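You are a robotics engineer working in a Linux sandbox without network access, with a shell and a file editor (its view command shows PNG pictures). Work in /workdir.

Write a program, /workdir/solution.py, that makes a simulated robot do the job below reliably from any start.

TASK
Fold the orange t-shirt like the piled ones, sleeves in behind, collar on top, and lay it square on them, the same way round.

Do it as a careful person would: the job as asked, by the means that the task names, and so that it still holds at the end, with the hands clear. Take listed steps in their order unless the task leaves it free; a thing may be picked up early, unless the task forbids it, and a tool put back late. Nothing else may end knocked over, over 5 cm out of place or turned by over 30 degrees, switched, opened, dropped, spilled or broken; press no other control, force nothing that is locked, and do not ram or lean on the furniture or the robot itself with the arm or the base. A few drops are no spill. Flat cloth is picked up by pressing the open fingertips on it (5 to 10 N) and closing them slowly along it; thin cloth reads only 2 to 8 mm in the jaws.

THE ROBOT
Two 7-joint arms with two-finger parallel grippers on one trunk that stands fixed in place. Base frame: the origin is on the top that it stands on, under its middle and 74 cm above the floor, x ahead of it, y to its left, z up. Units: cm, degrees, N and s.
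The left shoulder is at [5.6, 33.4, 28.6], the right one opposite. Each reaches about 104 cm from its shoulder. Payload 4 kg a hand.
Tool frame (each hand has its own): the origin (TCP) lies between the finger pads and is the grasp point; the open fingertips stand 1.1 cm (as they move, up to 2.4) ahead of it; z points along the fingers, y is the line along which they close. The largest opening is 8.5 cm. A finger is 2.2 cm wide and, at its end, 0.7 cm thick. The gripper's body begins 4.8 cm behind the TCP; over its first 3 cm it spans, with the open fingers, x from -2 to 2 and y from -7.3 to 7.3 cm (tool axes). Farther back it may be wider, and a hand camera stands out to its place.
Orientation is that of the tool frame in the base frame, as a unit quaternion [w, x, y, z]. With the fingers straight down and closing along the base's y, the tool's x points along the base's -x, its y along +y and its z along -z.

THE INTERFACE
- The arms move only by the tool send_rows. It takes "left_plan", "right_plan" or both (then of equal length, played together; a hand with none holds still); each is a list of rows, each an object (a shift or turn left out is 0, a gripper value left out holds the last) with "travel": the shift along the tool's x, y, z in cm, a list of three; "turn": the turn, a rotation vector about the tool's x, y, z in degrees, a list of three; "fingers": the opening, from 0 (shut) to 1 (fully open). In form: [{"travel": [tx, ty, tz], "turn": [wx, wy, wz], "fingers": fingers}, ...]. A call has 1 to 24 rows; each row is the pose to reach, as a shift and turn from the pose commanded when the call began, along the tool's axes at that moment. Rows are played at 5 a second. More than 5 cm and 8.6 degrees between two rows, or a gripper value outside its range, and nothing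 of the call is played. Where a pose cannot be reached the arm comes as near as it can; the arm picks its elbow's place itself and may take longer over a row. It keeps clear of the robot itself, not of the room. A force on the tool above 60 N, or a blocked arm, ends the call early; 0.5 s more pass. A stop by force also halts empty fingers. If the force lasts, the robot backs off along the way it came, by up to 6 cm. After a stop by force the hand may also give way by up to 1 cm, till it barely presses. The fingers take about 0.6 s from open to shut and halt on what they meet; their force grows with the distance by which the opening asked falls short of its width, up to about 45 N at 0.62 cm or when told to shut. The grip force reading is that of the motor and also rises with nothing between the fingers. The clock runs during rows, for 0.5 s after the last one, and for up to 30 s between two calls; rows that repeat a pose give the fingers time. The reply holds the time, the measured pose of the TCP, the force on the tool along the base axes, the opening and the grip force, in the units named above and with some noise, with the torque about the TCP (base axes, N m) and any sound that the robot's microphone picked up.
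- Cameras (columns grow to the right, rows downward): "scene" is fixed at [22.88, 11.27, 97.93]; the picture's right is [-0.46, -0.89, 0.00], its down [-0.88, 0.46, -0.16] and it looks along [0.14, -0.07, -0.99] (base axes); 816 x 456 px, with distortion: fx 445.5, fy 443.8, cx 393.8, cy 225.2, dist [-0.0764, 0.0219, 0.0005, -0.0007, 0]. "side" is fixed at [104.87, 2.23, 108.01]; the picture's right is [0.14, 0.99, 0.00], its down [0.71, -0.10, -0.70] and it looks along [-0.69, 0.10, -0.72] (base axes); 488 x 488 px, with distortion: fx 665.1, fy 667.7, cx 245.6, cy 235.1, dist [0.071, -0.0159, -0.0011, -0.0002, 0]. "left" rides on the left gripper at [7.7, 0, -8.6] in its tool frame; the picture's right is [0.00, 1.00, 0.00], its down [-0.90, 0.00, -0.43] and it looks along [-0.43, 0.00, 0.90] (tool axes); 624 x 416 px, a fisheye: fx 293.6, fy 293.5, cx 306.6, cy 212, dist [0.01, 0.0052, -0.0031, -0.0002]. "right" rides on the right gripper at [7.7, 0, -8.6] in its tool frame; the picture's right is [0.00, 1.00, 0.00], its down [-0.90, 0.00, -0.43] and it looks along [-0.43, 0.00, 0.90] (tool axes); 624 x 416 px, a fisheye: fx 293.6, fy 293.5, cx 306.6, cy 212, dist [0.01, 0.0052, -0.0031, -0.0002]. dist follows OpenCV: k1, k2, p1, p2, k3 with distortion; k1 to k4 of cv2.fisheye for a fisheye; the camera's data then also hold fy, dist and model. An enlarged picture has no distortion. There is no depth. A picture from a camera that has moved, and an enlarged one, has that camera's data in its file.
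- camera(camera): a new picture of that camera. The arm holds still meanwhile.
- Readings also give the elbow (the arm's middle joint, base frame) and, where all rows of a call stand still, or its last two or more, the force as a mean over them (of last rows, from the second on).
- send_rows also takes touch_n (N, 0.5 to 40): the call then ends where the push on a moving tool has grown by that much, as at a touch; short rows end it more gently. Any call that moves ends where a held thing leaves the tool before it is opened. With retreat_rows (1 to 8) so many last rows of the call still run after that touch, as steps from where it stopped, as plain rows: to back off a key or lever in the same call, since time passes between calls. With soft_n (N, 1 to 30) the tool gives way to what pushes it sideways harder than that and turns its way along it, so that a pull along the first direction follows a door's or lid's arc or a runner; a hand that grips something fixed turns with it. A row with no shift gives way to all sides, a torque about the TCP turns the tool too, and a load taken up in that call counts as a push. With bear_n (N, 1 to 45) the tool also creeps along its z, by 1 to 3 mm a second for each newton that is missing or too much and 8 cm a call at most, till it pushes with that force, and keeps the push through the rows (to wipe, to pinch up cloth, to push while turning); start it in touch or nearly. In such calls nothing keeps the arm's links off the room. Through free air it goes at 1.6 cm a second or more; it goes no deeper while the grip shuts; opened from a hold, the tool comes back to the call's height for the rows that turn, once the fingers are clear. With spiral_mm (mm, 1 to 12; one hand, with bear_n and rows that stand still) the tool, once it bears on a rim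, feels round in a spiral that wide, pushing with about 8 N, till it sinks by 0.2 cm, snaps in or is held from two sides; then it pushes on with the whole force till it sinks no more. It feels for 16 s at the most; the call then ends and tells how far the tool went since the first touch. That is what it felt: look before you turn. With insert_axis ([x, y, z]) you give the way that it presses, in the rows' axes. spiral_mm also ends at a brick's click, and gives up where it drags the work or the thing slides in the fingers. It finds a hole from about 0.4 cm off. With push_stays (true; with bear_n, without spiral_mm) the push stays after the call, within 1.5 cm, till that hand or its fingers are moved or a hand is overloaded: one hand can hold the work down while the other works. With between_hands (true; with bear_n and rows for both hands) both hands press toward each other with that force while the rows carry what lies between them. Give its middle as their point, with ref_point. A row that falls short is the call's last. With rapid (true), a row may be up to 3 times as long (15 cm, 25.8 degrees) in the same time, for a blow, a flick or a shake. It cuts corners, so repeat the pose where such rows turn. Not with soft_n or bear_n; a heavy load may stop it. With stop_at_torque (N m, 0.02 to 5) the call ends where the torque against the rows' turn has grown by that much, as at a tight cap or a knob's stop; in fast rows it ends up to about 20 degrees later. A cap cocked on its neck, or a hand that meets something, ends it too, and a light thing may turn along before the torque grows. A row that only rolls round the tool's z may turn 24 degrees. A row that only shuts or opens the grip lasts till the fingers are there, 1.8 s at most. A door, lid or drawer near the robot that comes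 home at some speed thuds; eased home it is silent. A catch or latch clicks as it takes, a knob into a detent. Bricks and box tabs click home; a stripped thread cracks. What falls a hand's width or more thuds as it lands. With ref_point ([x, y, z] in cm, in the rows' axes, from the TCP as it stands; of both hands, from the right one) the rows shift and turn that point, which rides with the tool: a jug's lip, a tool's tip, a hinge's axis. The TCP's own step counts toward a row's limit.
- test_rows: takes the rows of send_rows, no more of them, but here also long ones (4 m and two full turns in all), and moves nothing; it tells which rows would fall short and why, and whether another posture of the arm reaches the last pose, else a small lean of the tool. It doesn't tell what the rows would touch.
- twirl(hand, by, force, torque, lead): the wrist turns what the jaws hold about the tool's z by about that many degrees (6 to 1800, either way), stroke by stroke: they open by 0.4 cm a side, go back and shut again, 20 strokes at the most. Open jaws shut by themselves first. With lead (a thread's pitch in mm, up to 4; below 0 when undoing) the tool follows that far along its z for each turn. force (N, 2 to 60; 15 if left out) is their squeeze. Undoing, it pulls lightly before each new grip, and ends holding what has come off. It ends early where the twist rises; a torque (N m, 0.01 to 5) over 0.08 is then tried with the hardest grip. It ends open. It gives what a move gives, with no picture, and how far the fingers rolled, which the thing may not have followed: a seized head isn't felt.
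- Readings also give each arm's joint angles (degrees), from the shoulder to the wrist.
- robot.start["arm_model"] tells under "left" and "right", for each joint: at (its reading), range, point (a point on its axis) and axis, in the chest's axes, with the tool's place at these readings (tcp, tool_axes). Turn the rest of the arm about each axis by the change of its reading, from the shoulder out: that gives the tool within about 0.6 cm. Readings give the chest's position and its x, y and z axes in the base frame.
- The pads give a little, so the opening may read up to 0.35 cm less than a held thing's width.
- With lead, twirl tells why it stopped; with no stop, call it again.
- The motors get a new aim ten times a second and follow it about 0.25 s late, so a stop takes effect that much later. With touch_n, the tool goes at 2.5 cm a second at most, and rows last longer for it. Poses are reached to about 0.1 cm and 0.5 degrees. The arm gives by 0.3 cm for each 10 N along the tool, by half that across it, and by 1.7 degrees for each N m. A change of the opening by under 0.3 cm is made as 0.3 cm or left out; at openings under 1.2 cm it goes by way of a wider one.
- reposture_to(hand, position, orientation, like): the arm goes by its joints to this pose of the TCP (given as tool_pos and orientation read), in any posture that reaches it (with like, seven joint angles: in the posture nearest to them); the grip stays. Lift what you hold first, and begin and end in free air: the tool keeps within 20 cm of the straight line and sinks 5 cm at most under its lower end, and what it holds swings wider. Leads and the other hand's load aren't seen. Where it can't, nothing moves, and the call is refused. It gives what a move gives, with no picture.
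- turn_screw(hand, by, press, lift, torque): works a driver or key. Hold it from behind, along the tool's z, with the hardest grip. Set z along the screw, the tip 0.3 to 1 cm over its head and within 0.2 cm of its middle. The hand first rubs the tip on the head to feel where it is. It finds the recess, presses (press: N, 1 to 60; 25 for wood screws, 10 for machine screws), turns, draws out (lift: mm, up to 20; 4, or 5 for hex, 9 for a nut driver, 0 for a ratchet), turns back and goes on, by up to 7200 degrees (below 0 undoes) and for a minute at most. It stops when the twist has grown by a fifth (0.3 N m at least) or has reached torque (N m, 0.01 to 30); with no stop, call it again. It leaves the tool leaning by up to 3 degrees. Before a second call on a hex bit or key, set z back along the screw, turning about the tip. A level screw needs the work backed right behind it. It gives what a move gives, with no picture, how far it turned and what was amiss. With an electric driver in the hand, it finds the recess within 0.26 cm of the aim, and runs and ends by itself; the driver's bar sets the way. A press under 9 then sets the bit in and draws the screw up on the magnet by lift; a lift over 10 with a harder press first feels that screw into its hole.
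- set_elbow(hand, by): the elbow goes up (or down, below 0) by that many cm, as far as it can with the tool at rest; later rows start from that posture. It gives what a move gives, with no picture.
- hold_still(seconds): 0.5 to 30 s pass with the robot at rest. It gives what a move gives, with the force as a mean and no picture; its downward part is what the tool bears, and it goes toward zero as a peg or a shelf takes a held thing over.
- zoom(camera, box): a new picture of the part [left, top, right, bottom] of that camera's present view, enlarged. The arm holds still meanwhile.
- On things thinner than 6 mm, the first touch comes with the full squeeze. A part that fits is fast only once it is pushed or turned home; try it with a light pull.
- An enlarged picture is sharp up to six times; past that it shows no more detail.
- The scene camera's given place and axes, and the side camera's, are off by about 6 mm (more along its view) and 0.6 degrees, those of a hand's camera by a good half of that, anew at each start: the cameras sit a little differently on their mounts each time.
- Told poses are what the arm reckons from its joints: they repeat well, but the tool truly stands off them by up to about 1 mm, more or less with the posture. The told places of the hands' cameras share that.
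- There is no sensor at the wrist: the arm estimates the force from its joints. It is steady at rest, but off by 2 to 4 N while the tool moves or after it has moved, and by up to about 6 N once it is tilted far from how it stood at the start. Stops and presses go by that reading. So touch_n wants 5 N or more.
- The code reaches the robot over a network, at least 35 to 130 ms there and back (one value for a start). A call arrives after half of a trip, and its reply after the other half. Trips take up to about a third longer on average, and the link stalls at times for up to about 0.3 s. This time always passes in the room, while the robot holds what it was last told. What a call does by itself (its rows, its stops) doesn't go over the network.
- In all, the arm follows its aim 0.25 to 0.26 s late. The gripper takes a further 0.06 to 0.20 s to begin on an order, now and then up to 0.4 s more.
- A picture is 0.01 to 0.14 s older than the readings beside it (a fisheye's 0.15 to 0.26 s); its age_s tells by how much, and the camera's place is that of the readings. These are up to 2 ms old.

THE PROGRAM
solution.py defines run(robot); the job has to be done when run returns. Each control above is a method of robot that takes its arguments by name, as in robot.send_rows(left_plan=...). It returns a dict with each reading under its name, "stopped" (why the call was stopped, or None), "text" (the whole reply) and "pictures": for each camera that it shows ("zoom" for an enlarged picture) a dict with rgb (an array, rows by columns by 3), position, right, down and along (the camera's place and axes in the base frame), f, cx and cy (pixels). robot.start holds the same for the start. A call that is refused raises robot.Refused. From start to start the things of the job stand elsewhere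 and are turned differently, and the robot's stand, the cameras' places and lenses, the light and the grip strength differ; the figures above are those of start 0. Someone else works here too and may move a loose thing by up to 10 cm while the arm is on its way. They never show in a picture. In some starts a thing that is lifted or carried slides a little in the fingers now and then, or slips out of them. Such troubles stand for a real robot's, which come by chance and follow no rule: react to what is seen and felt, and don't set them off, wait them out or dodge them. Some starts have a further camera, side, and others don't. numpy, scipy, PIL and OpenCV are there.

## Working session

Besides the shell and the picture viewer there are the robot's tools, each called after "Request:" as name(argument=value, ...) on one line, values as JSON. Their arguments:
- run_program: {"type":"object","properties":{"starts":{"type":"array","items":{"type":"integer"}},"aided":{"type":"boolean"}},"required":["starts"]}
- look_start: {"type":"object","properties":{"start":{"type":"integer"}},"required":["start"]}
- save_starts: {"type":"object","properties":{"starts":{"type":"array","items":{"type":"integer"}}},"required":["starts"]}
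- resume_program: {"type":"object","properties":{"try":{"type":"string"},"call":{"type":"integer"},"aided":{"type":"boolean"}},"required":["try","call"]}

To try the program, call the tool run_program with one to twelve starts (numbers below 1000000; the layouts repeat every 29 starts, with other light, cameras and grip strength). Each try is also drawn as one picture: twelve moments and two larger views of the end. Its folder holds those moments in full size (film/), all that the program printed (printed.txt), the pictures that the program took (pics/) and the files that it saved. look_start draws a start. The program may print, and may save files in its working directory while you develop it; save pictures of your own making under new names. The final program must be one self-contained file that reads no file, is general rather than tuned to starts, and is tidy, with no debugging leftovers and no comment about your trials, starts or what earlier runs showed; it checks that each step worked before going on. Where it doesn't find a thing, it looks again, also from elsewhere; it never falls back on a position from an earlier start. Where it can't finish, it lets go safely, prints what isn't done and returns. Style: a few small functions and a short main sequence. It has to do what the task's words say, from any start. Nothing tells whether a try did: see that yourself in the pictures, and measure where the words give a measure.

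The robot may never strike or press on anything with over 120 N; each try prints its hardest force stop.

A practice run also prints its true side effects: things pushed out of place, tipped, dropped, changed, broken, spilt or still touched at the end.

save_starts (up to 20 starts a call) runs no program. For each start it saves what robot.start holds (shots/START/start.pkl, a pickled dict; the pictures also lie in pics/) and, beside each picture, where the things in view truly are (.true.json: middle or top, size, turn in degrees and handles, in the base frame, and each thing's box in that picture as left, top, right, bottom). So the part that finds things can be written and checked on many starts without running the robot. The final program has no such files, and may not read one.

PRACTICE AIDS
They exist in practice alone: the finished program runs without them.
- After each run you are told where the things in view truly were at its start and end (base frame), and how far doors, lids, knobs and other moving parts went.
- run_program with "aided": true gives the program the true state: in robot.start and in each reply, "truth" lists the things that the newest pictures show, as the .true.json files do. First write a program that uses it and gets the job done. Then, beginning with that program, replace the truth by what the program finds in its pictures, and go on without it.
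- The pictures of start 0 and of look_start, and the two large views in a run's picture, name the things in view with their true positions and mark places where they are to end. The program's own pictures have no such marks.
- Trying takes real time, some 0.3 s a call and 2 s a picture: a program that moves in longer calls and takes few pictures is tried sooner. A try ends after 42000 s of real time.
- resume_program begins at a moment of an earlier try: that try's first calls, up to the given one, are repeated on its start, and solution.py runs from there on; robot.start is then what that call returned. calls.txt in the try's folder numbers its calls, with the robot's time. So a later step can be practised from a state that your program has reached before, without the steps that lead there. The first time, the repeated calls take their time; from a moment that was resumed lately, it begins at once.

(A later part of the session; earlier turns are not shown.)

```bash
cd /workdir; wc -l src/*.py; cat src/a_base.py
```

```text
   68 src/a_base.py
  211 src/b_see.py
  283 src/c_arm.py
  677 src/d_job.py
 1239 total
"""Fold the orange t-shirt like the piled ones and lay it square on them.

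Places on the table are complex numbers (x + iy, cm) and directions are unit complex numbers.
A tool pose is [x, y, z, yaw, lean x, lean y]: the fingers point down but for the lean, and
yaw is the bearing of the hand's camera.
"""
import contextlib
import itertools
from collections import namedtuple

import cv2
import numpy as np
from scipy import ndimage
from scipy.spatial import cKDTree
from scipy.spatial.transform import Rotation


class Setback(Exception):
    """A step did not come out as it should."""


class Impasse(Exception):
    """The job cannot be finished."""


def heading(degrees):
    return np.exp(1j * np.radians(degrees))


def bearing(direction):
    return np.degrees(np.angle(direction))


def unit(vector):
    return vector / (np.abs(vector) + 1e-9)


def wrap(degrees):
    return (degrees + 180) % 360 - 180


def over(value):
    return np.maximum(value, 0)


def cheapest(results):
    return min(results, key=lambda result: result[0])


def xy(places):
    return np.stack([np.real(places), np.imag(places)], -1)


def trace(corners, step=0.5):
    """Evenly spaced points along a line through the corners."""
    corners = np.asarray(corners, complex)
    along = np.r_[0, np.cumsum(np.abs(np.diff(corners)))]
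    return np.interp(np.arange(step / 2, along[-1], step), along, corners)


class Frame(namedtuple("Frame", "origin ahead")):
    """A place and a direction on the table; local points are ahead + i * leftward."""

    def world(self, local):
        return self.origin + self.ahead * local

    def local(self, world):
        return (world - self.origin) / self.ahead
```

```bash
cd /workdir; cat src/b_see.py
```

```text
# ---------------------------------------------------------------- seeing

CELL = 0.25
MAP_CORNER = -20 - 90j
MAP = MAP_CORNER + CELL * (np.arange(480)[:, None] + 1j * np.arange(720))


def lookup(layer, places):
    """The values of a map layer at these places."""
    cells = np.rint(xy(np.asarray(places) - MAP_CORNER) / CELL).astype(int)
    return layer[np.clip(cells[..., 0], 0, MAP.shape[0] - 1), np.clip(cells[..., 1], 0, MAP.shape[1] - 1)]


def disc(radius):
    size = 2 * round(radius / CELL) + 1
    return cv2.getStructuringElement(cv2.MORPH_ELLIPSE, (size, size))


def morph(mask, operation, radius):
    return cv2.morphologyEx(mask.astype(np.uint8), operation, disc(radius)) > 0


def depth_in(mask):
    """How far each cell lies inside the mask, in cm; below 0 outside."""
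    inside, outside = (cv2.distanceTransform(m.astype(np.uint8), cv2.DIST_L2, 5) for m in (mask, ~mask))
    return CELL * np.clip(inside - outside - np.where(mask, 0.5, -0.5), -400, 400)


def largest(mask):
    labels, count = ndimage.label(mask)
    return labels == 1 + np.argmax(np.bincount(labels.ravel())[1:]) if count else mask


def area(mask):
    return mask.sum() * CELL ** 2


def outline(mask):
    """The points round a mask, anticlockwise."""
    ring = max(cv2.findContours(mask.astype(np.uint8), cv2.RETR_EXTERNAL, cv2.CHAIN_APPROX_NONE)[0], key=len)
    return trace(MAP[ring[:, 0, 1], ring[:, 0, 0]], CELL)


def from_above(picture, height):
    """A hand camera's picture redrawn on the map, for things at that height; black where unseen."""
    rays = np.dstack([MAP.real, MAP.imag, np.full(MAP.shape, height)]) - picture["position"]
    right, down, along = (rays @ np.asarray(picture[axis]) for axis in ("right", "down", "along"))
    off_axis = np.hypot(right, down) + 1e-9
    angle = np.arctan2(off_axis, along)
    scale = angle * np.polyval([*picture["dist"][3::-1], 1], angle ** 2) / off_axis
    columns = np.where(angle < 1.05, right * scale * picture["f"] + picture["cx"], -9)
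    rows = down * scale * picture["fy"] + picture["cy"]
    return cv2.remap(picture["rgb"], columns.astype(np.float32), rows.astype(np.float32), cv2.INTER_LINEAR)


def tints(image, blur):
    """Redness, yellowness and brightness of each cell."""
    smooth = cv2.GaussianBlur(image.astype(np.float32), (0, 0), blur / CELL)
    red, green, blue = np.log(smooth + 6).transpose(2, 0, 1)
    return red - green, green - blue, smooth.max(2)


View = namedtuple("View", "shirt printed blue seen")


def read_view(picture, height=0.4):
    """Masks of the orange shirt, its yellow print, the blue pile and all that the picture shows."""
    image = from_above(picture, height)
    redness, yellowness, brightness = tints(image, 0.2)
    seen = morph(brightness > 28, cv2.MORPH_OPEN, 0.5)
    bare = seen & (np.abs(redness - 0.2) < 0.3)
    bare_red, bare_yellow = (np.median(tint[bare]) if bare.any() else 0.2 for tint in (redness, yellowness))
    orange = seen & (redness > bare_red + 0.26)
    if area(orange) > 50:
        orange &= redness > (bare_red + np.percentile(redness[orange], 30)) / 2 - 0.03
    printed = morph(seen & ~orange & (yellowness > bare_yellow + 0.45), cv2.MORPH_OPEN, 0.5)
    printed &= morph(orange, cv2.MORPH_DILATE, 3)
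    shirt = morph(morph(orange | printed, cv2.MORPH_CLOSE, 0.5), cv2.MORPH_OPEN, 0.5)
    shirt = ndimage.binary_fill_holes(largest(shirt))
    blue = largest(morph(seen & (redness + yellowness < bare_red + bare_yellow - 0.65), cv2.MORPH_OPEN, 0.5))
    return View(shirt, printed & shirt, ndimage.binary_fill_holes(blue), seen)


def grain_of(image):
    """The run of the stripes at each cell, as a doubled angle; long where they are all parallel."""
    shade = np.log(image[..., 1].astype(np.float32) + 6)
    slope_x, slope_y = np.gradient(cv2.GaussianBlur(shade, (0, 0), 1) - cv2.GaussianBlur(shade, (0, 0), 4))
    return ndimage.gaussian_filter(unit((slope_x + 1j * slope_y) ** 2), 1.5 / CELL)


def woodiness(picture):
    """How much each cell looks like the top before the robot (-2 to 2, 0 if unknown), and its grain."""
    image, view = from_above(picture, 0), read_view(picture)
    redness, yellowness, brightness = tints(image, 0.7)
    cloth = morph(view.shirt | view.blue, cv2.MORPH_DILATE, 4)
    known = morph(view.seen & (brightness > 55), cv2.MORPH_ERODE, 2.5) & ~cloth
    sample = known & (np.abs(MAP - 20) < 25)
    hue, grain = yellowness - 1.7 * redness, grain_of(image)
    run = unit((grain * np.abs(grain) ** 6)[sample].sum())
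    score = np.clip((hue - np.percentile(hue[sample], 60)) / 0.03 + 1.2, -1, 1)
    score += np.clip(((grain / run).real - 0.45) / 0.25, -1, 1)
    return np.where(cloth, 1, score * known), run


def find_table(pictures):
    """The bare table top: the rectangle that holds the most wood, less what stands on it."""
    scores, runs = zip(*map(woodiness, pictures))
    wood, places = ((np.sum(scores, 0) - 0.3) * (MAP.real > 10))[::2, ::2].ravel(), MAP[::2, ::2].ravel()
    best = -np.inf
    for across in np.sqrt(unit(sum(runs))) * heading(np.arange(-2, 2.1)):
        ways = across * 1j ** np.arange(4)
        reach = (places / ways[:, None]).real
        least = (FOOTINGS / ways[:, None]).real.max(1) + 4
        edges = least + 20
        for side in [*range(4)] * 2:
            within = np.delete(reach < edges[:, None], side, 0).all(0) & (reach[side] > least[side])
            gain = np.cumsum(np.bincount((2 * (reach[side, within] - least[side])).astype(int), wood[within], 1))
            edges[side] = least[side] + (1 + np.argmax(gain)) / 2
        total = wood[(reach < edges[:, None]).all(0)].sum()
        if total > best:
            best, top = total, ((MAP / ways[:, None, None]).real < edges[:, None, None]).all(0)
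    foreign = ndimage.gaussian_filter(np.max(scores, 0), 2 / CELL) < 0.2
    foreign = morph(foreign & top & (MAP.real > 20), cv2.MORPH_OPEN, 4)
    return top, morph(foreign, cv2.MORPH_DILATE, 4)


Box = namedtuple("Box", "frame length width")
PILE_TOP = 4.2


def find_pile(view):
    """The top shirt of the pile, its frame pointing to the collar, and whether it is in full view."""
    middle, size, angle = cv2.minAreaRect(xy(outline(view.blue)).astype(np.float32))
    width, length = sorted(size)
    frame = Frame(complex(*middle), heading(angle + 90 * (size[1] > size[0])))
    local = frame.local(MAP[view.blue])
    central = local.real[np.abs(local.imag) < 2]
    if central.max() + central.min() > 0:
        frame = Frame(frame.origin, -frame.ahead)
    hidden = morph(view.blue, cv2.MORPH_DILATE, 1.5) & view.shirt
    return Box(frame, length, width), area(view.blue) > 0.85 * length * width and area(hidden) < 9


# The flat shirt from the middle between its neck points: toward the collar + i * across.
NECK, SHOULDER, CUFF, ARMPIT, HEM = 5.35j, -4.2 + 14j, -12.7 + 24.3j, -17.4 + 15.3j, -41.5 + 15.3j
NECKLINE = [np.conj(NECK), -1.4 - 2.6j, -1.7, -1.4 + 2.6j, NECK]
UPPER_EDGE = [[-2 - 9.5j, *NECKLINE, SHOULDER, CUFF, -18.6 + 20.3j, ARMPIT]]
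YOKE = [[-2.7 - 11j, *NECKLINE, -2.7 + 11j]]
SKIRT = [[HEM + 17, HEM, np.conj(HEM), np.conj(HEM) + 17]]


def mirrored(edges):
    return [np.conj(edge[::-1]) for edge in edges]


def frames_round(frame, shift, turn, shifts=5, turns=5):
    steps = np.linspace(-shift, shift, shifts)
    x, y, angle = (grid.reshape(-1, 1) for grid in np.meshgrid(steps, steps, np.linspace(-turn, turn, turns)))
    return Frame(frame.origin + x + 1j * y, frame.ahead * heading(angle))


def match(mask, edges, near=None, hidden=None):
    """The least misfit in cm of these anticlockwise edges on the mask's outline, and the frame in which they lie so.

    Where a map layer tells that cloth may be hidden, a miss counts for little.
    """
    lines = [trace(edge, 1.0) for edge in edges]
    inward = np.concatenate([1j * unit(np.gradient(line)) for line in lines])
    points, depth = np.concatenate(lines), depth_in(mask)
    pivot = points.mean()
    probes, wanted = np.r_[points + 0.6 * inward, points - 0.6 * inward] - pivot, np.repeat([0.6, -0.6], len(points))
    worst = np.full(MAP.shape, 2.5) if hidden is None else np.where(hidden & (depth > -7), 0.8, 2.5)

    def best(frames, every=1):
        places = frames.world(probes[::every])
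        misses = np.minimum(np.abs(lookup(depth, places) - wanted[::every]), lookup(worst, places))
        errors = np.sqrt((misses ** 2).mean(1))
        return [(errors[k], Frame(frames.origin[k, 0], frames.ahead[k, 0])) for k in np.argsort(errors)[:12]]

    if near:
        seeds = best(frames_round(Frame(near.world(pivot), near.ahead), 12, 24, 25, 13), 2)[:1]
    else:
        spots = MAP[::5, ::5][depth[::5, ::5] > -3]
        origins, angles = (grid.reshape(-1, 1) for grid in np.meshgrid(spots, np.arange(0, 360, 8)))
        seeds = best(Frame(origins, heading(angles)), 3)
    for shift, turn in ((1, 4), (0.3, 1.2)):
        seeds = [best(frames_round(frame, shift, turn))[0] for _, frame in seeds]
    error, frame = cheapest(seeds)
    return error, Frame(frame.world(-pivot), frame.ahead)


def likeliest_match(mask, edges, guess, hidden=None):
    """Like match, but a fit near the guess goes before a slightly better one elsewhere."""
    near, anywhere = (match(mask, edges, frame, hidden) for frame in (guess, None))
    return near if near[0] < anywhere[0] + 0.25 else anywhere


def corner_at(mask, tip):
    """A frame at a place on the mask's outline that points out of the mask."""
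    return Frame(tip, unit(tip - MAP[mask & (np.abs(MAP - tip) < 5)].mean()))


def box_round(mask, ahead):
    """The tightest box round a mask that points roughly that way."""
    directions = ahead * heading(np.arange(-20, 20.1, 0.5))
    local = xy(outline(mask) / directions[:, None])
    low, high = np.percentile(local, [2, 98], axis=1)
    k = np.argmin((high - low).prod(1))
    return Box(Frame(complex(*(high + low)[k] / 2) * directions[k], directions[k]), *(high - low)[k])
```

```bash
cd /workdir; cat src/c_arm.py
```

```text
# ---------------------------------------------------------------- arms

HANDS = ("left", "right")
BASE = {"left": 6 + 33j, "right": 6 - 33j}
FOOTINGS = np.array([0, *BASE.values()])
SHOULDER_HEIGHT, UPPER_ARM, FOREARM = 28.6, 42.1, 31.4
TIP, WRIST = 2.4, 33.4  # from the shut fingertips back to the TCP, and to the wrist
HAND_BALLS = np.array([[0, 0, -2, 2], [0, 2.6, -7, 2.8], [0, -2.6, -7, 2.8], [0, 0, -12.5, 4.3], [0, 0, -19, 4.6],
                       [0, 0, -26, 4.6], [0, 0, -WRIST, 5.2], [7.7, 0, -12, 2.7], [5.5, 2.5, -18.5, 3],
                       [5.5, -2.5, -18.5, 3]])
FIXED_BALLS = np.array([[0, 0, 3, 6], [2, 0, 10, 5], [-13, 0, 70, 12]] + [[-z / 4, 0, z, 3] for z in range(18, 60, 7)]
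                       + [[base.real, base.imag, z, 5] for base in BASE.values() for z in (4, 12, 20, 28)])
LOW, HOVER, FARTHEST = 9, 12, 68  # heights of the fingertips, and how far ahead any part of an arm may go
LINK_RADII = [5.4, 6.5, 8, 5.2, 6, 7.5, 9]  # wider toward the elbow, which the arm places by itself
LEANS = np.r_[0, (np.array([[10], [22], [35], [50], [68]]) * heading(np.arange(0, 360, 30))).ravel()]


def make_pose(place, height, yaw, lean=0):
    return np.stack(np.broadcast_arrays(np.real(place), np.imag(place), height, yaw, np.real(lean), np.imag(lean)), -1)


def place_of(pose):
    return pose[..., 0] + 1j * pose[..., 1]


def raised(pose, by):
    return pose + make_pose(0, by, 0)


def turned(poses):
    """The tool's rotations at these poses."""
    _, _, _, yaw, lean_x, lean_y = np.reshape(poses, (-1, 6)).T
    upright = Rotation.from_euler("xz", np.c_[np.full_like(yaw, 180), yaw], degrees=True)
    return Rotation.from_rotvec(np.c_[lean_y, -lean_x, 0 * yaw], degrees=True) * upright


def dot(a, b):
    return (a * b).sum(-1, keepdims=True)


def normed(vectors):
    return vectors / np.sqrt(dot(vectors, vectors) + 1e-9)


def gaps(balls, others):
    """The least gap between each set of balls and each other set."""
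    a, b = balls.reshape(-1, 4), others.reshape(-1, 4)
    squares = dot(a[:, :3], a[:, :3]) + dot(b[:, :3], b[:, :3]).T - 2 * a[:, :3] @ b[:, :3].T
    gap = np.sqrt(over(squares)) - a[:, 3:] - b[:, 3]
    return gap.reshape(*balls.shape[:2], *others.shape[:2]).min((1, 3))


def posture(hand, poses):
    """How awkward these poses are for the arm with its elbow up, and balls that cover the arm."""
    poses = np.reshape(poses, (-1, 6))
    axes = turned(poses).as_matrix()
    centres = poses[:, None, :3] + HAND_BALLS[:, :3] @ axes.transpose(0, 2, 1)
    shoulder, wrist = np.r_[xy(BASE[hand]), SHOULDER_HEIGHT], centres[:, 6]
    span, line = np.linalg.norm(wrist - shoulder, axis=1, keepdims=True), normed(wrist - shoulder)
    along = (UPPER_ARM ** 2 - FOREARM ** 2 + span ** 2) / (2 * span)
    upward = normed([0, 0, 1] - line * line[:, 2:])
    elbow = shoulder + along * line + np.sqrt(over(UPPER_ARM ** 2 - along ** 2)) * upward
    forearm, fingers = normed(wrist - elbow), axes[..., 2]
    hinge, outward = normed(np.cross(fingers, forearm)), place_of(wrist) - BASE[hand]
    bend = np.degrees(np.arccos(np.clip(dot(forearm, fingers)[:, 0], -1, 1)))
    roll = np.degrees(np.arccos(np.clip(dot(hinge, axes[..., 1])[:, 0], -1, 1)))
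    roll = np.maximum(roll, np.abs(poses[:, 3] - bearing(outward)))
    links = np.stack([start + share * (elbow - start) for start in (wrist, shoulder + 0 * wrist)
                      for share in (0.25, 0.5, 0.75)] + [elbow], 1)
    balls = np.concatenate([np.dstack([centres, 0 * centres[..., 0] + HAND_BALLS[:, 3]]),
                            np.dstack([links, 0 * links[..., 0] + LINK_RADII])], 1)
    room = np.minimum(gaps(balls[:, :12], FIXED_BALLS[None])[:, 0], (balls[:, 1:, 2] - balls[:, 1:, 3]).min(1))
    behind, ahead = ((BASE[hand] - place_of(elbow)) / unit(outward)).real, (balls[..., 0] + balls[..., 3]).max(1)
    excess = [29.5 - span[:, 0], span[:, 0] - 68, (bend - 102) / 3, (25 - bend) / 4, (roll - 130) / 9,
              (behind - 3) / 3, (20 - np.abs(outward)) / 3, (-3 - outward.real) / 3, 1.5 * (2.5 - room),
              ahead - FARTHEST]
    return (over(np.array(excess)) ** 2).sum(0), balls


class Course:
    """A hand's way with the leans it could take at each pose.

    For a pinch both fingertips stay level. With a roll, the hand keeps that lean along the pinched ridge.
    """

    def __init__(self, hand, way, surcharge=0, roll=None):
        low, ridge = way[:, 2:3] < LOW, heading(way[:, 3:4])
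        self.leans = np.tile(LEANS, (len(way), 1)) if roll is None else ridge * (roll + 1j * np.linspace(-48, 48, 9))
        if low[0]:
            self.leans[0] = ridge[0] * (np.linspace(-42, 42, len(LEANS)) if roll is None else roll)
        self.hand, self.poses = hand, way[:, None] + make_pose(0, 0, 0, self.leans)
        strain, balls = posture(hand, self.poses)
        self.costs = strain.reshape(self.leans.shape) + np.abs(self.leans) ** 2 / np.where(low, 900, 2400)
        self.costs += surcharge / len(way)
        if low[0]:
            self.costs[0] += posture(hand, raised(self.poses[0], HOVER))[0]
        self.balls = balls.reshape(*self.leans.shape, -1, 4)
        self.least = self.costs.min(1).sum()

    def costs_after(self, k, last):
        """The costs of the leans at a pose after that lean at the one before; the wrist keeps off the arm's base."""
        midway = place_of(self.balls[k, :, 6] + self.balls[k - 1, last, 6]) / 2 - BASE[self.hand]
        change = np.abs(self.leans[k] - self.leans[k - 1, last])
        return self.costs[k] + change ** 2 / 900 + (over(22 - np.abs(midway)) / 3) ** 2


def fit_pair(first, second, limit=np.inf):
    """The leans with which two courses stay in reach and clear of each other: the cost and the ways."""
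    total, chosen = 0, []
    for k in range(len(first.poses)):
        costs = [course.costs_after(k, chosen[-1][n]) if k else course.costs[0]
                 for n, course in enumerate((first, second))]
        for spread in (0, 6):
            a, b = (np.flatnonzero(cost <= cost.min() + spread) for cost in costs)
            clash = over(5 - gaps(first.balls[k, a], second.balls[k, b])) ** 2
            if not clash.any():
                break
        both = costs[0][a, None] + costs[1][b] + clash
        i, j = np.unravel_index(both.argmin(), both.shape)
        total += both[i, j]
        chosen.append((a[i], b[j]))
        if total > limit:
            return np.inf, None
    steps = np.arange(len(chosen))
    return total, {course.hand: course.poses[steps, pick] for course, pick in zip((first, second), zip(*chosen))}


def best_pair(pairs):
    best = np.inf, None
    for first, second in sorted(pairs, key=lambda pair: pair[0].least + pair[1].least):
        if first.least + second.least < best[0]:
            best = cheapest([best, fit_pair(first, second, best[0])])
    return best


def pinch_courses(hand, way, twists, rolls):
    """The courses of a hand for a way that begins with a pinch: either way round, and a little twisted."""
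    for flip, twist, roll in itertools.product((0, 180), twists, rolls):
        course = way + make_pose(0, 0, flip + twist)
        off = course[:, 3] - bearing(place_of(course) - BASE[hand])
        course[:, 3] -= 360 * round((off.min() + off.max()) / 720)
        yield Course(hand, course, abs(twist) / 18, roll)


def rest_pose(hand):
    outward = heading(10 * np.sign(BASE[hand].imag))
    return make_pose(BASE[hand] + 27 * outward, 44, bearing(outward))


def plan_ways(ways, twists=(0, -25, 25), rolls=(None,)):
    """Fit yaws and leans to the hands' ways: the cost, and each hand's poses. A hand with no way rests."""
    stops = len(next(iter(ways.values())))
    ways = {hand: ways.get(hand, np.tile(rest_pose(hand), (stops, 1))) for hand in HANDS}
    courses = [pinch_courses(hand, way, twists, rolls) if way[0, 2] < LOW else [Course(hand, way)]
               for hand, way in ways.items()]
    return best_pair(itertools.product(*courses))


def is_safe(ways):
    """Tell that both arms can follow these ways and stay apart."""
    (left_strain, left), (right_strain, right) = (posture(hand, ways[hand]) for hand in HANDS)
    return max(left_strain.max(), right_strain.max()) < 20 and gaps(left, right).diagonal().min() > 0


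def reach_cost(hand, places):
    """A quick guess at how awkward it is to work at these places."""
    distance = np.abs(places - BASE[hand])
    excess = [(30 - distance) / 9, (20 - distance) / 3, (distance - 63) / 10, (distance - 86) / 2,
              (19 - np.abs(places)) / 3, (12 - np.real(places)) / 4]
    return (over(np.array(excess)) ** 2).sum(0)


def pair_cost(left, right):
    """A quick guess at how awkward it is to have the hands at these places together."""
    apart = []
    for sign, hand, own, other in ((-1, "left", left, right), (1, "right", right, left)):
        seen = (other - BASE[hand]) * np.conj(unit(own - BASE[hand]))
        apart.append(np.where(seen.real < np.abs(own - BASE[hand]), sign * seen.imag, np.abs(own - other)))
    return reach_cost("left", left) + reach_cost("right", right) + (over(15 - np.minimum(*apart)) / 5) ** 2


class Rig:
    """The robot, moved by poses of the fingertips."""

    def __init__(self, robot):
        self.robot, self.state = robot, dict(robot.start)
        self.yaw, self.holding = dict.fromkeys(HANDS, 0), set()

    def call(self, control, **arguments):
        reply = getattr(self.robot, control)(**arguments)
        self.state.update(reply)
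        return reply

    def time(self):
        return self.state["time_s"]

    def picture(self, hand):
        return self.call("camera", camera=hand)["pictures"][hand]

    def tool(self, hand):
        position, orientation = self.state[hand + "_tool_pos"], self.state[hand + "_orientation"]
        return np.array(position), Rotation.from_quat(np.roll(orientation, -1))

    def pose(self, hand):
        position, rotation = self.tool(hand)
        fingers = rotation.apply([0, 0, 1])
        lean = unit(place_of(fingers)) * np.degrees(np.arccos(np.clip(-fingers[2], -1, 1)))
        yaw = -bearing(place_of((turned(make_pose(0, 0, 0, lean))[0].inv() * rotation).apply([1, 0, 0])))
        tip = position + TIP * fingers
        return make_pose(place_of(tip), tip[2], self.yaw[hand] + wrap(yaw - self.yaw[hand]), lean)

    def holds(self, hand):
        return 0.12 < self.state[hand + "_grip_width"] < 2.4

    def squeeze(self):
        """Ease and shut again any fingers that halted on the soft cloth short of their full force."""
        for hand in HANDS:
            if hand in self.holding and self.state[hand + "_finger_force"] < 15:
                self.call("send_rows", **{hand + "_plan": [{"fingers": 0.05}, {"fingers": 0}]})

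    def settle(self, hand, pose):
        """Go to a pose by the joints, with the elbow up and the wrist bent the usual way."""
        rotation, swivel = turned(pose)[0], float(-np.sign(BASE[hand].imag) * bearing(place_of(pose) - BASE[hand]))
        self.call("reposture_to", hand=hand, position=(pose[:3] - rotation.apply([0, 0, TIP])).tolist(),
                  orientation=np.roll(rotation.as_quat(), 1).tolist(), like=[swivel, 15, 0, 90, 0, 75, 0])
        self.yaw[hand] = pose[3]

    def unwind(self, limit=55):
        """Settle an arm whose elbow has swung out further than that or whose wrist has flipped."""
        for hand in HANDS:
            joints = self.state[hand + "_joint angles"]
            if abs(joints[2]) > limit or joints[5] < 0:
                with contextlib.suppress(self.robot.Refused):
                    self.settle(hand, self.pose(hand))

    def rows(self, hand, poses, openings):
        position, rotation = self.tool(hand)
        goals = turned(poses)
        travels = rotation.inv().apply(poses[:, :3] - goals.apply([0, 0, TIP]) - position)
        turns = (rotation.inv() * goals).as_rotvec(degrees=True)
        return [{"travel": travel.tolist(), "turn": turn.tolist(),
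                 **({} if np.isnan(cm) or hand in self.holding else {"fingers": cm / 8.5})}
                for travel, turn, cm in zip(travels, turns, openings)]

    def move(self, ways, openings=np.nan, step=4.4, **options):
        """Lead the hands through their poses together, free ones with these openings (cm); tell if they got there."""
        ways = {hand: np.vstack([self.pose(hand), way]) for hand, way in ways.items()}
        legs = np.abs(np.diff(list(ways.values()), axis=1))
        length, swing = np.linalg.norm(legs[..., :3], axis=2), np.linalg.norm(legs[..., 4:], axis=2) + legs[..., 3]
        counts = np.ceil(np.maximum(length / step, swing / 8.2).max(0) + 1e-6).astype(int)
        times = np.concatenate([k + np.arange(1, count + 1) / count for k, count in enumerate(counts)])
        openings = np.repeat(np.broadcast_to(openings, counts.shape), counts).astype(float)
        for part in np.array_split(np.arange(len(times)), np.ceil(len(times) / 24)):
            poses = {hand: np.array([np.interp(times[part], np.arange(len(way)), column) for column in way.T]).T
                     for hand, way in ways.items()}
            plans = {hand + "_plan": self.rows(hand, poses[hand], openings[part]) for hand in ways}
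            stopped = self.call("send_rows", **plans, **options)["stopped"]
            self.yaw.update({hand: poses[hand][:, 3].mean() for hand in ways})
            self.yaw.update({hand: self.pose(hand)[3] for hand in ways})
            if stopped or any(np.linalg.norm(self.pose(hand)[:3] - poses[hand][-1, :3]) > 1.5 for hand in ways):
                return False
        return True

    def glide(self, ways, openings=np.nan):
        """Like move, with the hands leaning further where reach or the other hand asks for it."""
        stops = len(next(iter(ways.values())))
        _, fitted = fit_pair(*(Course(hand, ways.get(hand, np.tile(self.pose(hand), (stops, 1)))) for hand in HANDS))
        return self.move({hand: fitted[hand] for hand in ways}, openings)

    def travel(self, goals, openings=np.nan):
        """Bring hands to new poses through free air, together or one after the other."""
        shares = np.linspace(0, 1, 7)[:, None]
        ways = {hand: self.pose(hand) + shares * (goals.get(hand, self.pose(hand)) - self.pose(hand)) for hand in HANDS}
        for hand in goals:
            ways[hand][1:-1, 2] = np.maximum(ways[hand][1:-1, 2], HOVER)
        together, early, late = np.arange(1, 7), np.minimum(np.arange(1, 13), 6), over(np.arange(-5, 7))
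        timings = [(together, together)] + [(early, late), (late, early)] * (len(goals) == 2)
        _, fitted = best_pair([[Course(hand, ways[hand][timing], len(timing) / 6)
                                for hand, timing in zip(HANDS, pair)] for pair in timings])
        if not self.move({hand: np.vstack([fitted[hand][:-1], goals[hand]]) for hand in goals}, openings):
            raise Setback("a hand did not get to its place")
```

```bash
cd /workdir; sed -n 1,340p src/d_job.py
```

```text
# ---------------------------------------------------------------- places

FOLD, TAPER = 8.6, 0.4  # a side is lifted that far from the middle: a little less at the collar, more at the hem
STRIP = 9.4  # how far from the middle that fold ends up
COLLAR_END, WAIST, HEM_END = -3.9, -22.8, -39.5  # where along its length the shirt is pinched for folding
HANGING = 4  # the stop of a route at which the cloth hangs ready to be laid
ELBOW_ROOM = 25  # how far a hand keeps from its arm's base on the way there

# Points all over the flat shirt, and over the shirt as it is trailed by one hand and laid down by two.
BODY = np.r_[NECK, -NECK, -2 + 10j, -2 - 10j,
             np.add.outer(np.linspace(SHOULDER.real, HEM.real, 6), np.linspace(-1j, 1j, 4) * HEM.imag).flat]
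SLEEVES = np.array([-7 + 18j, -14 + 21j, -7 - 18j, -14 - 21j])
TRAILED = np.add.outer([-8j, 0, 8j], [-12, -22, -32, -41, -48]).ravel()
OPENED = np.r_[trace([22j, -14 + 20j, -29 + 14j, -31, -30 - 15j, -21 - 17j, -22j], 7),
               np.add.outer([-2, -15], [-9j, 0, 9j]).flat]


class Scene:
    """The table and the pile as last seen, and the sites at which the shirt could be folded."""

    def __init__(self, pictures):
        top, self.foreign = find_table(pictures)
        self.edge, self.pile, self.pile_seen_whole, self.folding = depth_in(top), None, False, None
        self.clear = self.clearance()

    def clearance(self):
        taken = self.foreign | (np.abs(MAP[..., None] - FOOTINGS) < 6).any(2)
        return -depth_in(taken | self.on_pile(MAP))

    def on_pile(self, places, margin=0.5):
        if not self.pile:
            return np.zeros(np.shape(places), bool)
        return (np.abs(xy(self.pile.frame.local(places))) < np.array(self.pile[1:]) / 2 + margin).all(-1)

    def place_pile(self, pile):
        moved = not self.pile or abs(pile.frame.origin - self.pile.frame.origin) > 2
        self.pile = pile
        self.clear = self.clearance()
        if moved:
            self.folding = folding_sites(self)

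    def note_pile(self, picture):
        """Take the pile's place from a picture; tell if it shows that, or shows the pile where it was."""
        view = read_view(picture, PILE_TOP - 1.2)
        if area(view.blue) < 200:
            return False
        pile, whole = find_pile(view)
        if whole or not self.pile_seen_whole:
            self.place_pile(pile)
            self.pile_seen_whole = whole
        return whole or self.pile_seen_whole and self.on_pile(MAP[view.blue], 1.2).mean() > 0.95

    def sites(self):
        """All the frames worth trying on the table, in a column."""
        spots = MAP[::10, ::10][(self.edge[::10, ::10] > 0) & (self.clear[::10, ::10] > 0)]
        spots = spots[(spots.real > 8) & (np.abs(spots) < 70)]
        return Frame(*(grid.reshape(-1, 1) for grid in np.meshgrid(spots, heading(np.arange(0, 360, 10)))))

    def brink(self, places, margin):
        """How badly each row of places lacks that margin to the table's edge."""
        return ((over(margin - lookup(self.edge, places)) / 3) ** 2).sum(-1)

    def crowding(self, places, overhang=1.0):
        """How badly cloth at each row of places would hang over the edge or lie against something."""
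        return overhang * self.brink(places, 1) + ((over(2.5 - lookup(self.clear, places)) / 2) ** 2).sum(-1)

    def aloof(self, places):
        """How far each row of places is from the best site for folding."""
        sites, costs = self.folding
        return ((np.abs(places - sites.world(WAIST)[np.argmin(costs)]) / 11) ** 2).sum(-1)

    def straying(self, places, height):
        """How badly a hand at these places would leave the free part of the table."""
        off = over(4 - lookup(self.edge, places))
        if np.ndim(height) or height >= LOW:
            return (np.minimum(off, over(np.abs(places) - 55)) / 2) ** 2
        clear = lookup(self.clear, places)
        return ((off + over(5 - clear) + 3 * over(3.5 - clear) + over(np.abs(places) - 58) / 2) / 2) ** 2

    def effort(self, left, right, height=0):
        """How awkward it is to have the hands at each row of places."""
        return (pair_cost(left, right) + self.straying(left, height) + self.straying(right, height)).sum(-1)


def promising(sites, costs, apart=9):
    """The sites with their costs, cheapest first, leaving out those much like an earlier one."""
    while np.isfinite(costs).any():
        k = np.argmin(costs)
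        site = Frame(sites.origin[k, 0], sites.ahead[k, 0])
        yield costs[k], site
        alike = (np.abs(sites.origin - site.origin) < apart) & (np.abs(sites.ahead - site.ahead) < apart / 22)
        costs = np.where(alike[:, 0], np.inf, costs)


def choose_site(sites, costs, planner, tries=4):
    """The best of a few promising sites once the ways there are planned: the cost, the site and the ways."""
    results = []
    for guess, site in itertools.islice(promising(sites, costs), tries):
        if results and guess + 1.5 > cheapest(results)[0]:
            break
        cost, ways = planner(site)
        results.append((guess + cost, site, ways))
    return cheapest(results)


def laying_stops(length, drag, spare=3):
    """Distances along a site and heights by which hanging cloth of that length is laid down on it."""
    shares = np.array([0.96, 0.72, 0.48, 0.24])
    along = np.r_[-length - drag - 2, -(length + drag) * shares, -2, 0]
    return along, np.r_[length + spare, length * shares + 0.5, 3.5, 1]


def route(hold, toward, site, stops, turn):
    """Places, angles and heights from a hold, up over the cloth that lies toward that side, to the stops at a site."""
    along, heights = stops
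    peeled, shares = hold.origin + toward * heights[0] / 4, np.array([0, 1 / 3, 2 / 3])
    places = np.r_[hold.origin, peeled + shares * (site.world(along[0]) - peeled), site.world(along)]
    angles = bearing(hold.ahead) + turn * np.r_[0, shares, np.ones(len(along))]
    return places, angles, np.r_[0, 0.7 * heights[0], heights[0] + 2.5, heights[0] + 2.5, heights]


def solo_ways(hold, site, stops, twist):
    """The two ways for one hand to carry cloth by a hold, turning it either way round."""
    turn = wrap(bearing(site.ahead / hold.ahead) + twist)
    routes = [route(hold, -hold.ahead, site, stops, turn + more) for more in (0, -360 * np.sign(turn))]
    return [make_pose(places, heights, angles) for places, angles, heights in routes]


def pair_ways(hold, toward, site, stops, left, widening=1):
    """Ways for two hands that carry cloth by the places left and -left of a hold, without crossing."""
    start, end = (wrap(bearing(frame.ahead * left / 1j)) for frame in (hold, site))
    places, angles, heights = route(hold, toward, site, stops, end - start)
    offsets = left * np.where(np.arange(len(places)) > HANGING, widening, 1) * heading(angles)
    for base, offset in zip(BASE.values(), (offsets, -offsets)):
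        from_base = (places + offset - base)[1:HANGING]
        places[1:HANGING] += over(ELBOW_ROOM - np.abs(from_base)) * unit(from_base)
    return {hand: make_pose(places + offset, heights, angles + 90) for hand, offset in zip(HANDS, (offsets, -offsets))}


def carrying_cost(scene, sites, stops, left):
    along, heights = (values[[0, 2, 3, 4]] for values in stops)
    return (0.7 * scene.effort(sites.world(along + left), sites.world(along - left), heights)
            + scene.effort(sites.world(left), sites.world(-left)))


def tucking_cost(scene, sites):
    """How awkward it would be to tuck in the sides of a shirt that lies at these sites."""
    collars, hems = (sites.world(end + FOLD * np.array([1j, -1j])) for end in (COLLAR_END, HEM_END))
    return np.minimum(scene.effort(collars, hems), scene.effort(hems, collars))


def lying_cost(scene, sites):
    return scene.crowding(sites.world(BODY)) + scene.crowding(sites.world(SLEEVES), 0.2)


def folding_cost(scene, site):
    """How awkward it would be to fold a shirt that lies at a site, and to pile it."""
    piling, _ = plan_piling(scene.pile.frame, Frame(site.world(WAIST), site.ahead), STRIP - WAIST_INSET)
    return piling + tucking_cost(scene, site)


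def folding_sites(scene):
    """A column of good sites to fold the shirt at, and their costs."""
    sites, left = scene.sites(), 7j * np.sign(scene.pile.frame.ahead.real)
    guesses = tucking_cost(scene, sites) + lying_cost(scene, sites)
    guesses += scene.effort(sites.world(WAIST + left), sites.world(WAIST - left))
    shortlist = [site for _, site in itertools.islice(promising(sites, guesses, 5), 80)]
    sites = Frame(*np.transpose(shortlist)[..., None])
    return sites, lying_cost(scene, sites) + [folding_cost(scene, site) for site in shortlist]


# ---------------------------------------------------------------- looking

SURVEY = (43 + 26j, 43 - 26j)


def look_pose(hand, place, height=46):
    outward = unit(place - BASE[hand])
    distance = np.clip(abs(place - BASE[hand]), 20, 60)
    lean = np.clip(distance - 27, 0, 12)
    return make_pose(BASE[hand] + (distance + 7 - lean) * outward, height, bearing(outward), lean * outward)


def look_at(rig, place):
    """A picture of a place from the nearer hand, with the other one out of the way."""
    hand, other = sorted(HANDS, key=lambda hand: abs(place - BASE[hand]))
    rig.travel({hand: look_pose(hand, place), other: rest_pose(other)}, 8.5)
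    rig.unwind(33)
    return rig.picture(hand)


def survey(rig):
    """Raise both hands and take stock of the table: the scene, and roughly where the shirt lies."""
    for hand, place in zip(HANDS, SURVEY):
        rig.settle(hand, look_pose(hand, place, 48))
    pictures = [rig.picture(hand) for hand in HANDS]
    views, scene = [read_view(picture) for picture in pictures], Scene(pictures)
    shirt, blue = max((view.shirt for view in views), key=area), max((view.blue for view in views), key=area)
    look_for_pile(rig, scene, MAP[blue].mean() if blue.any() else 30)
    if not scene.pile:
        raise Impasse("the pile is nowhere to be seen")
    return scene, Frame(21 + (MAP[shirt].mean() if shirt.any() else 30), 1)


def look_for_pile(rig, scene, guess):
    """Look at the pile from one place after another; tell if its place is then certain."""
    return any(scene.note_pile(look_at(rig, place)) for place in (guess, guess + 8j, guess - 8j, *SURVEY))


def look_for_shirt(rig, guess, height=0.4):
    """A view of the whole shirt, looked for at a guess first."""
    for place in (guess, *SURVEY, 25, 20 + 55j, 20 - 55j) * 2:
        for looks_left in (2, 1, 0):
            view = read_view(look_at(rig, place), height)
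            if area(view.shirt) < 100:
                break
            middle, cut_off = MAP[view.shirt].mean(), area(morph(view.shirt, cv2.MORPH_DILATE, 1) & ~view.seen)
            if not looks_left or cut_off < 4 or cut_off < 15 and abs(middle - place) < 6:
                return view
            place = middle
    raise Impasse("the shirt is nowhere to be seen")


# ---------------------------------------------------------------- handling

Pinch = namedtuple("Pinch", "gape press")  # the opening and the force with which the fingers are set on the cloth
LIGHT, DEEP = Pinch(3, 6), Pinch(6, 10)  # for the top layer, and for the one below it as well
RUB = 0.34 * np.array([1, -0.5, 0.5, -0.5, 0.5])


def pinch(rig, scene, ways, shirt, outward=0, kind=LIGHT):
    """Take hold where the low ways begin; after a miss, more firmly and further into the cloth.

    If it is told which way is outward, the finger on the inner side stays put, so the cloth does too.
    """
    grips = {hand: way[0] for hand, way in ways.items() if way[0, 2] < LOW}
    axes = {hand: heading(grip[3] + 90) for hand, grip in grips.items()}
    shifts = {hand: make_pose(axis * (outward / axis).real * LIGHT.gape / 2, 0, 0) for hand, axis in axes.items()}
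    for extra in (0, 1.5, 3):
        landings = {hand: landing(scene, shirt, grip, extra) + shifts[hand]
                    for hand, grip in grips.items() if hand not in rig.holding}
        firmness = Pinch(*np.minimum(np.add(kind, extra), DEEP).tolist())
        if extra:
            rig.move({hand: raised(rig.pose(hand), np.array([0, 3])) for hand in landings}, firmness.gape)
        else:
            hover_over(rig, shirt, ways, landings, firmness.gape)
        press_and_close(rig, landings, shifts, firmness)
        rig.holding.update(filter(rig.holds, landings))
        if len(rig.holding) == len(grips):
            return
    rig.holding.update(grips)
    raise Setback("the fingers caught no cloth")


def landing(scene, shirt, grip, further_in):
    """The pose in which the open fingertips are about to touch the cloth at a grip."""
    shift = further_in * unit(MAP[shirt].mean() - place_of(grip))
    floor = PILE_TOP * scene.on_pile(place_of(grip) + shift, 1)
    return grip + make_pose(shift, floor + 1.1 * np.sin(np.radians(np.hypot(*grip[4:]))), 0)


def hover_over(rig, shirt, ways, landings, gape):
    """Bring the hands over their landings, and see that the shirt still lies there."""
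    rig.travel({hand: raised(landings[hand], HOVER) if hand in landings else ways[hand][0] for hand in ways}, gape)
    rig.unwind()
    for hand, pose in landings.items():
        view = read_view(rig.picture(hand), pose[2] + 0.4)
        near = view.seen & (np.abs(MAP - place_of(pose)) < 7)
        if area(near & (view.shirt != shirt)) > 0.25 * area(near):
            raise Setback("the shirt has been moved")


def press_and_close(rig, landings, shifts, kind):
    """Set the open fingertips on the cloth and close them slowly along it, rubbing a little."""
    rig.move({hand: [raised(pose, 2)] for hand, pose in landings.items()})
    for hand, pose in landings.items():
        rig.move({hand: [raised(pose, -pose[2] - 1)]}, touch_n=kind.press)
    shares = np.array([0.2, 0.4, 0.6, 0.85, 0.85])[:, None]
    ways = {hand: rig.pose(hand) - shares * shifts[hand] + make_pose(RUB * heading(pose[3]), 0, 0)
            for hand, pose in landings.items()}
    rig.move(ways, np.r_[np.linspace(kind.gape, 1.3, 4)[1:], 0, 0])


def check_held(rig):
    if not all(map(rig.holds, rig.holding)):
        raise Setback("the shirt has slipped from the fingers")


def carry(rig, ways, first=1, last=None, step=4.4):
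    """Lead the hands through that part of their ways with the cloth held; if held up, settle the arms and go on."""
    for _ in range(2):
        rest = {hand: way[first:last] for hand, way in ways.items()}
        arrived = rig.move(rest, step=step)
        check_held(rig)
        if arrived:
            return
        rig.unwind(15)
        first += np.argmin(sum(np.linalg.norm((rest[hand] - rig.pose(hand))[:, :3], axis=1) for hand in rest))
    raise Setback("a hand was held up")


def hang(rig, ways):
    carry(rig, ways, 1, HANGING + 1)
    rig.unwind(60)


def let_go(rig, onward=0, opening=2.5):
    """Open the hands, stroke the pinched edge flat along that way, and lift them."""
    poses = {hand: rig.pose(hand) for hand in rig.holding}
    rig.holding.clear()
    stroke = make_pose(np.array([0, 0.5, 1, 1]) * onward, [0, 0.2, 0.8, HOVER], 0)
    rig.glide({hand: pose + stroke for hand, pose in poses.items()}, opening)


def put_down(rig, scene):
    """Lower cloth that still hangs in the air, by one hand, on the freest part of the table."""
    carriers = [hand for hand in HANDS if hand in rig.holding and rig.holds(hand) and rig.pose(hand)[2] > 18]
    for hand in carriers[:1]:
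        costs = (over(15 - np.minimum(scene.edge - 3, scene.clear)) + reach_cost(hand, MAP)
                 + scene.aloof(MAP[..., None]))
        free = MAP.flat[np.argmin(costs)]
        _, ways = plan_ways({hand: make_pose(free, [50, 30, LOW], bearing(free - BASE[hand]))})
        rig.glide({each: make_pose(place_of(rig.pose(each)), [45], rig.pose(each)[3]) for each in rig.holding})
        rig.holding = {hand}
        rig.travel({each: way[0] for each, way in ways.items()}, 2.5)
        carry(rig, ways)


@contextlib.contextmanager
def recovering(rig, scene):
    """Try something; after a setback, say so and get the hands free."""
    try:
        yield
    except (Setback, rig.robot.Refused) as setback:
        print("Setback:", setback)
        with contextlib.suppress(Setback, rig.robot.Refused):
            put_down(rig, scene)
        if rig.holding:
```

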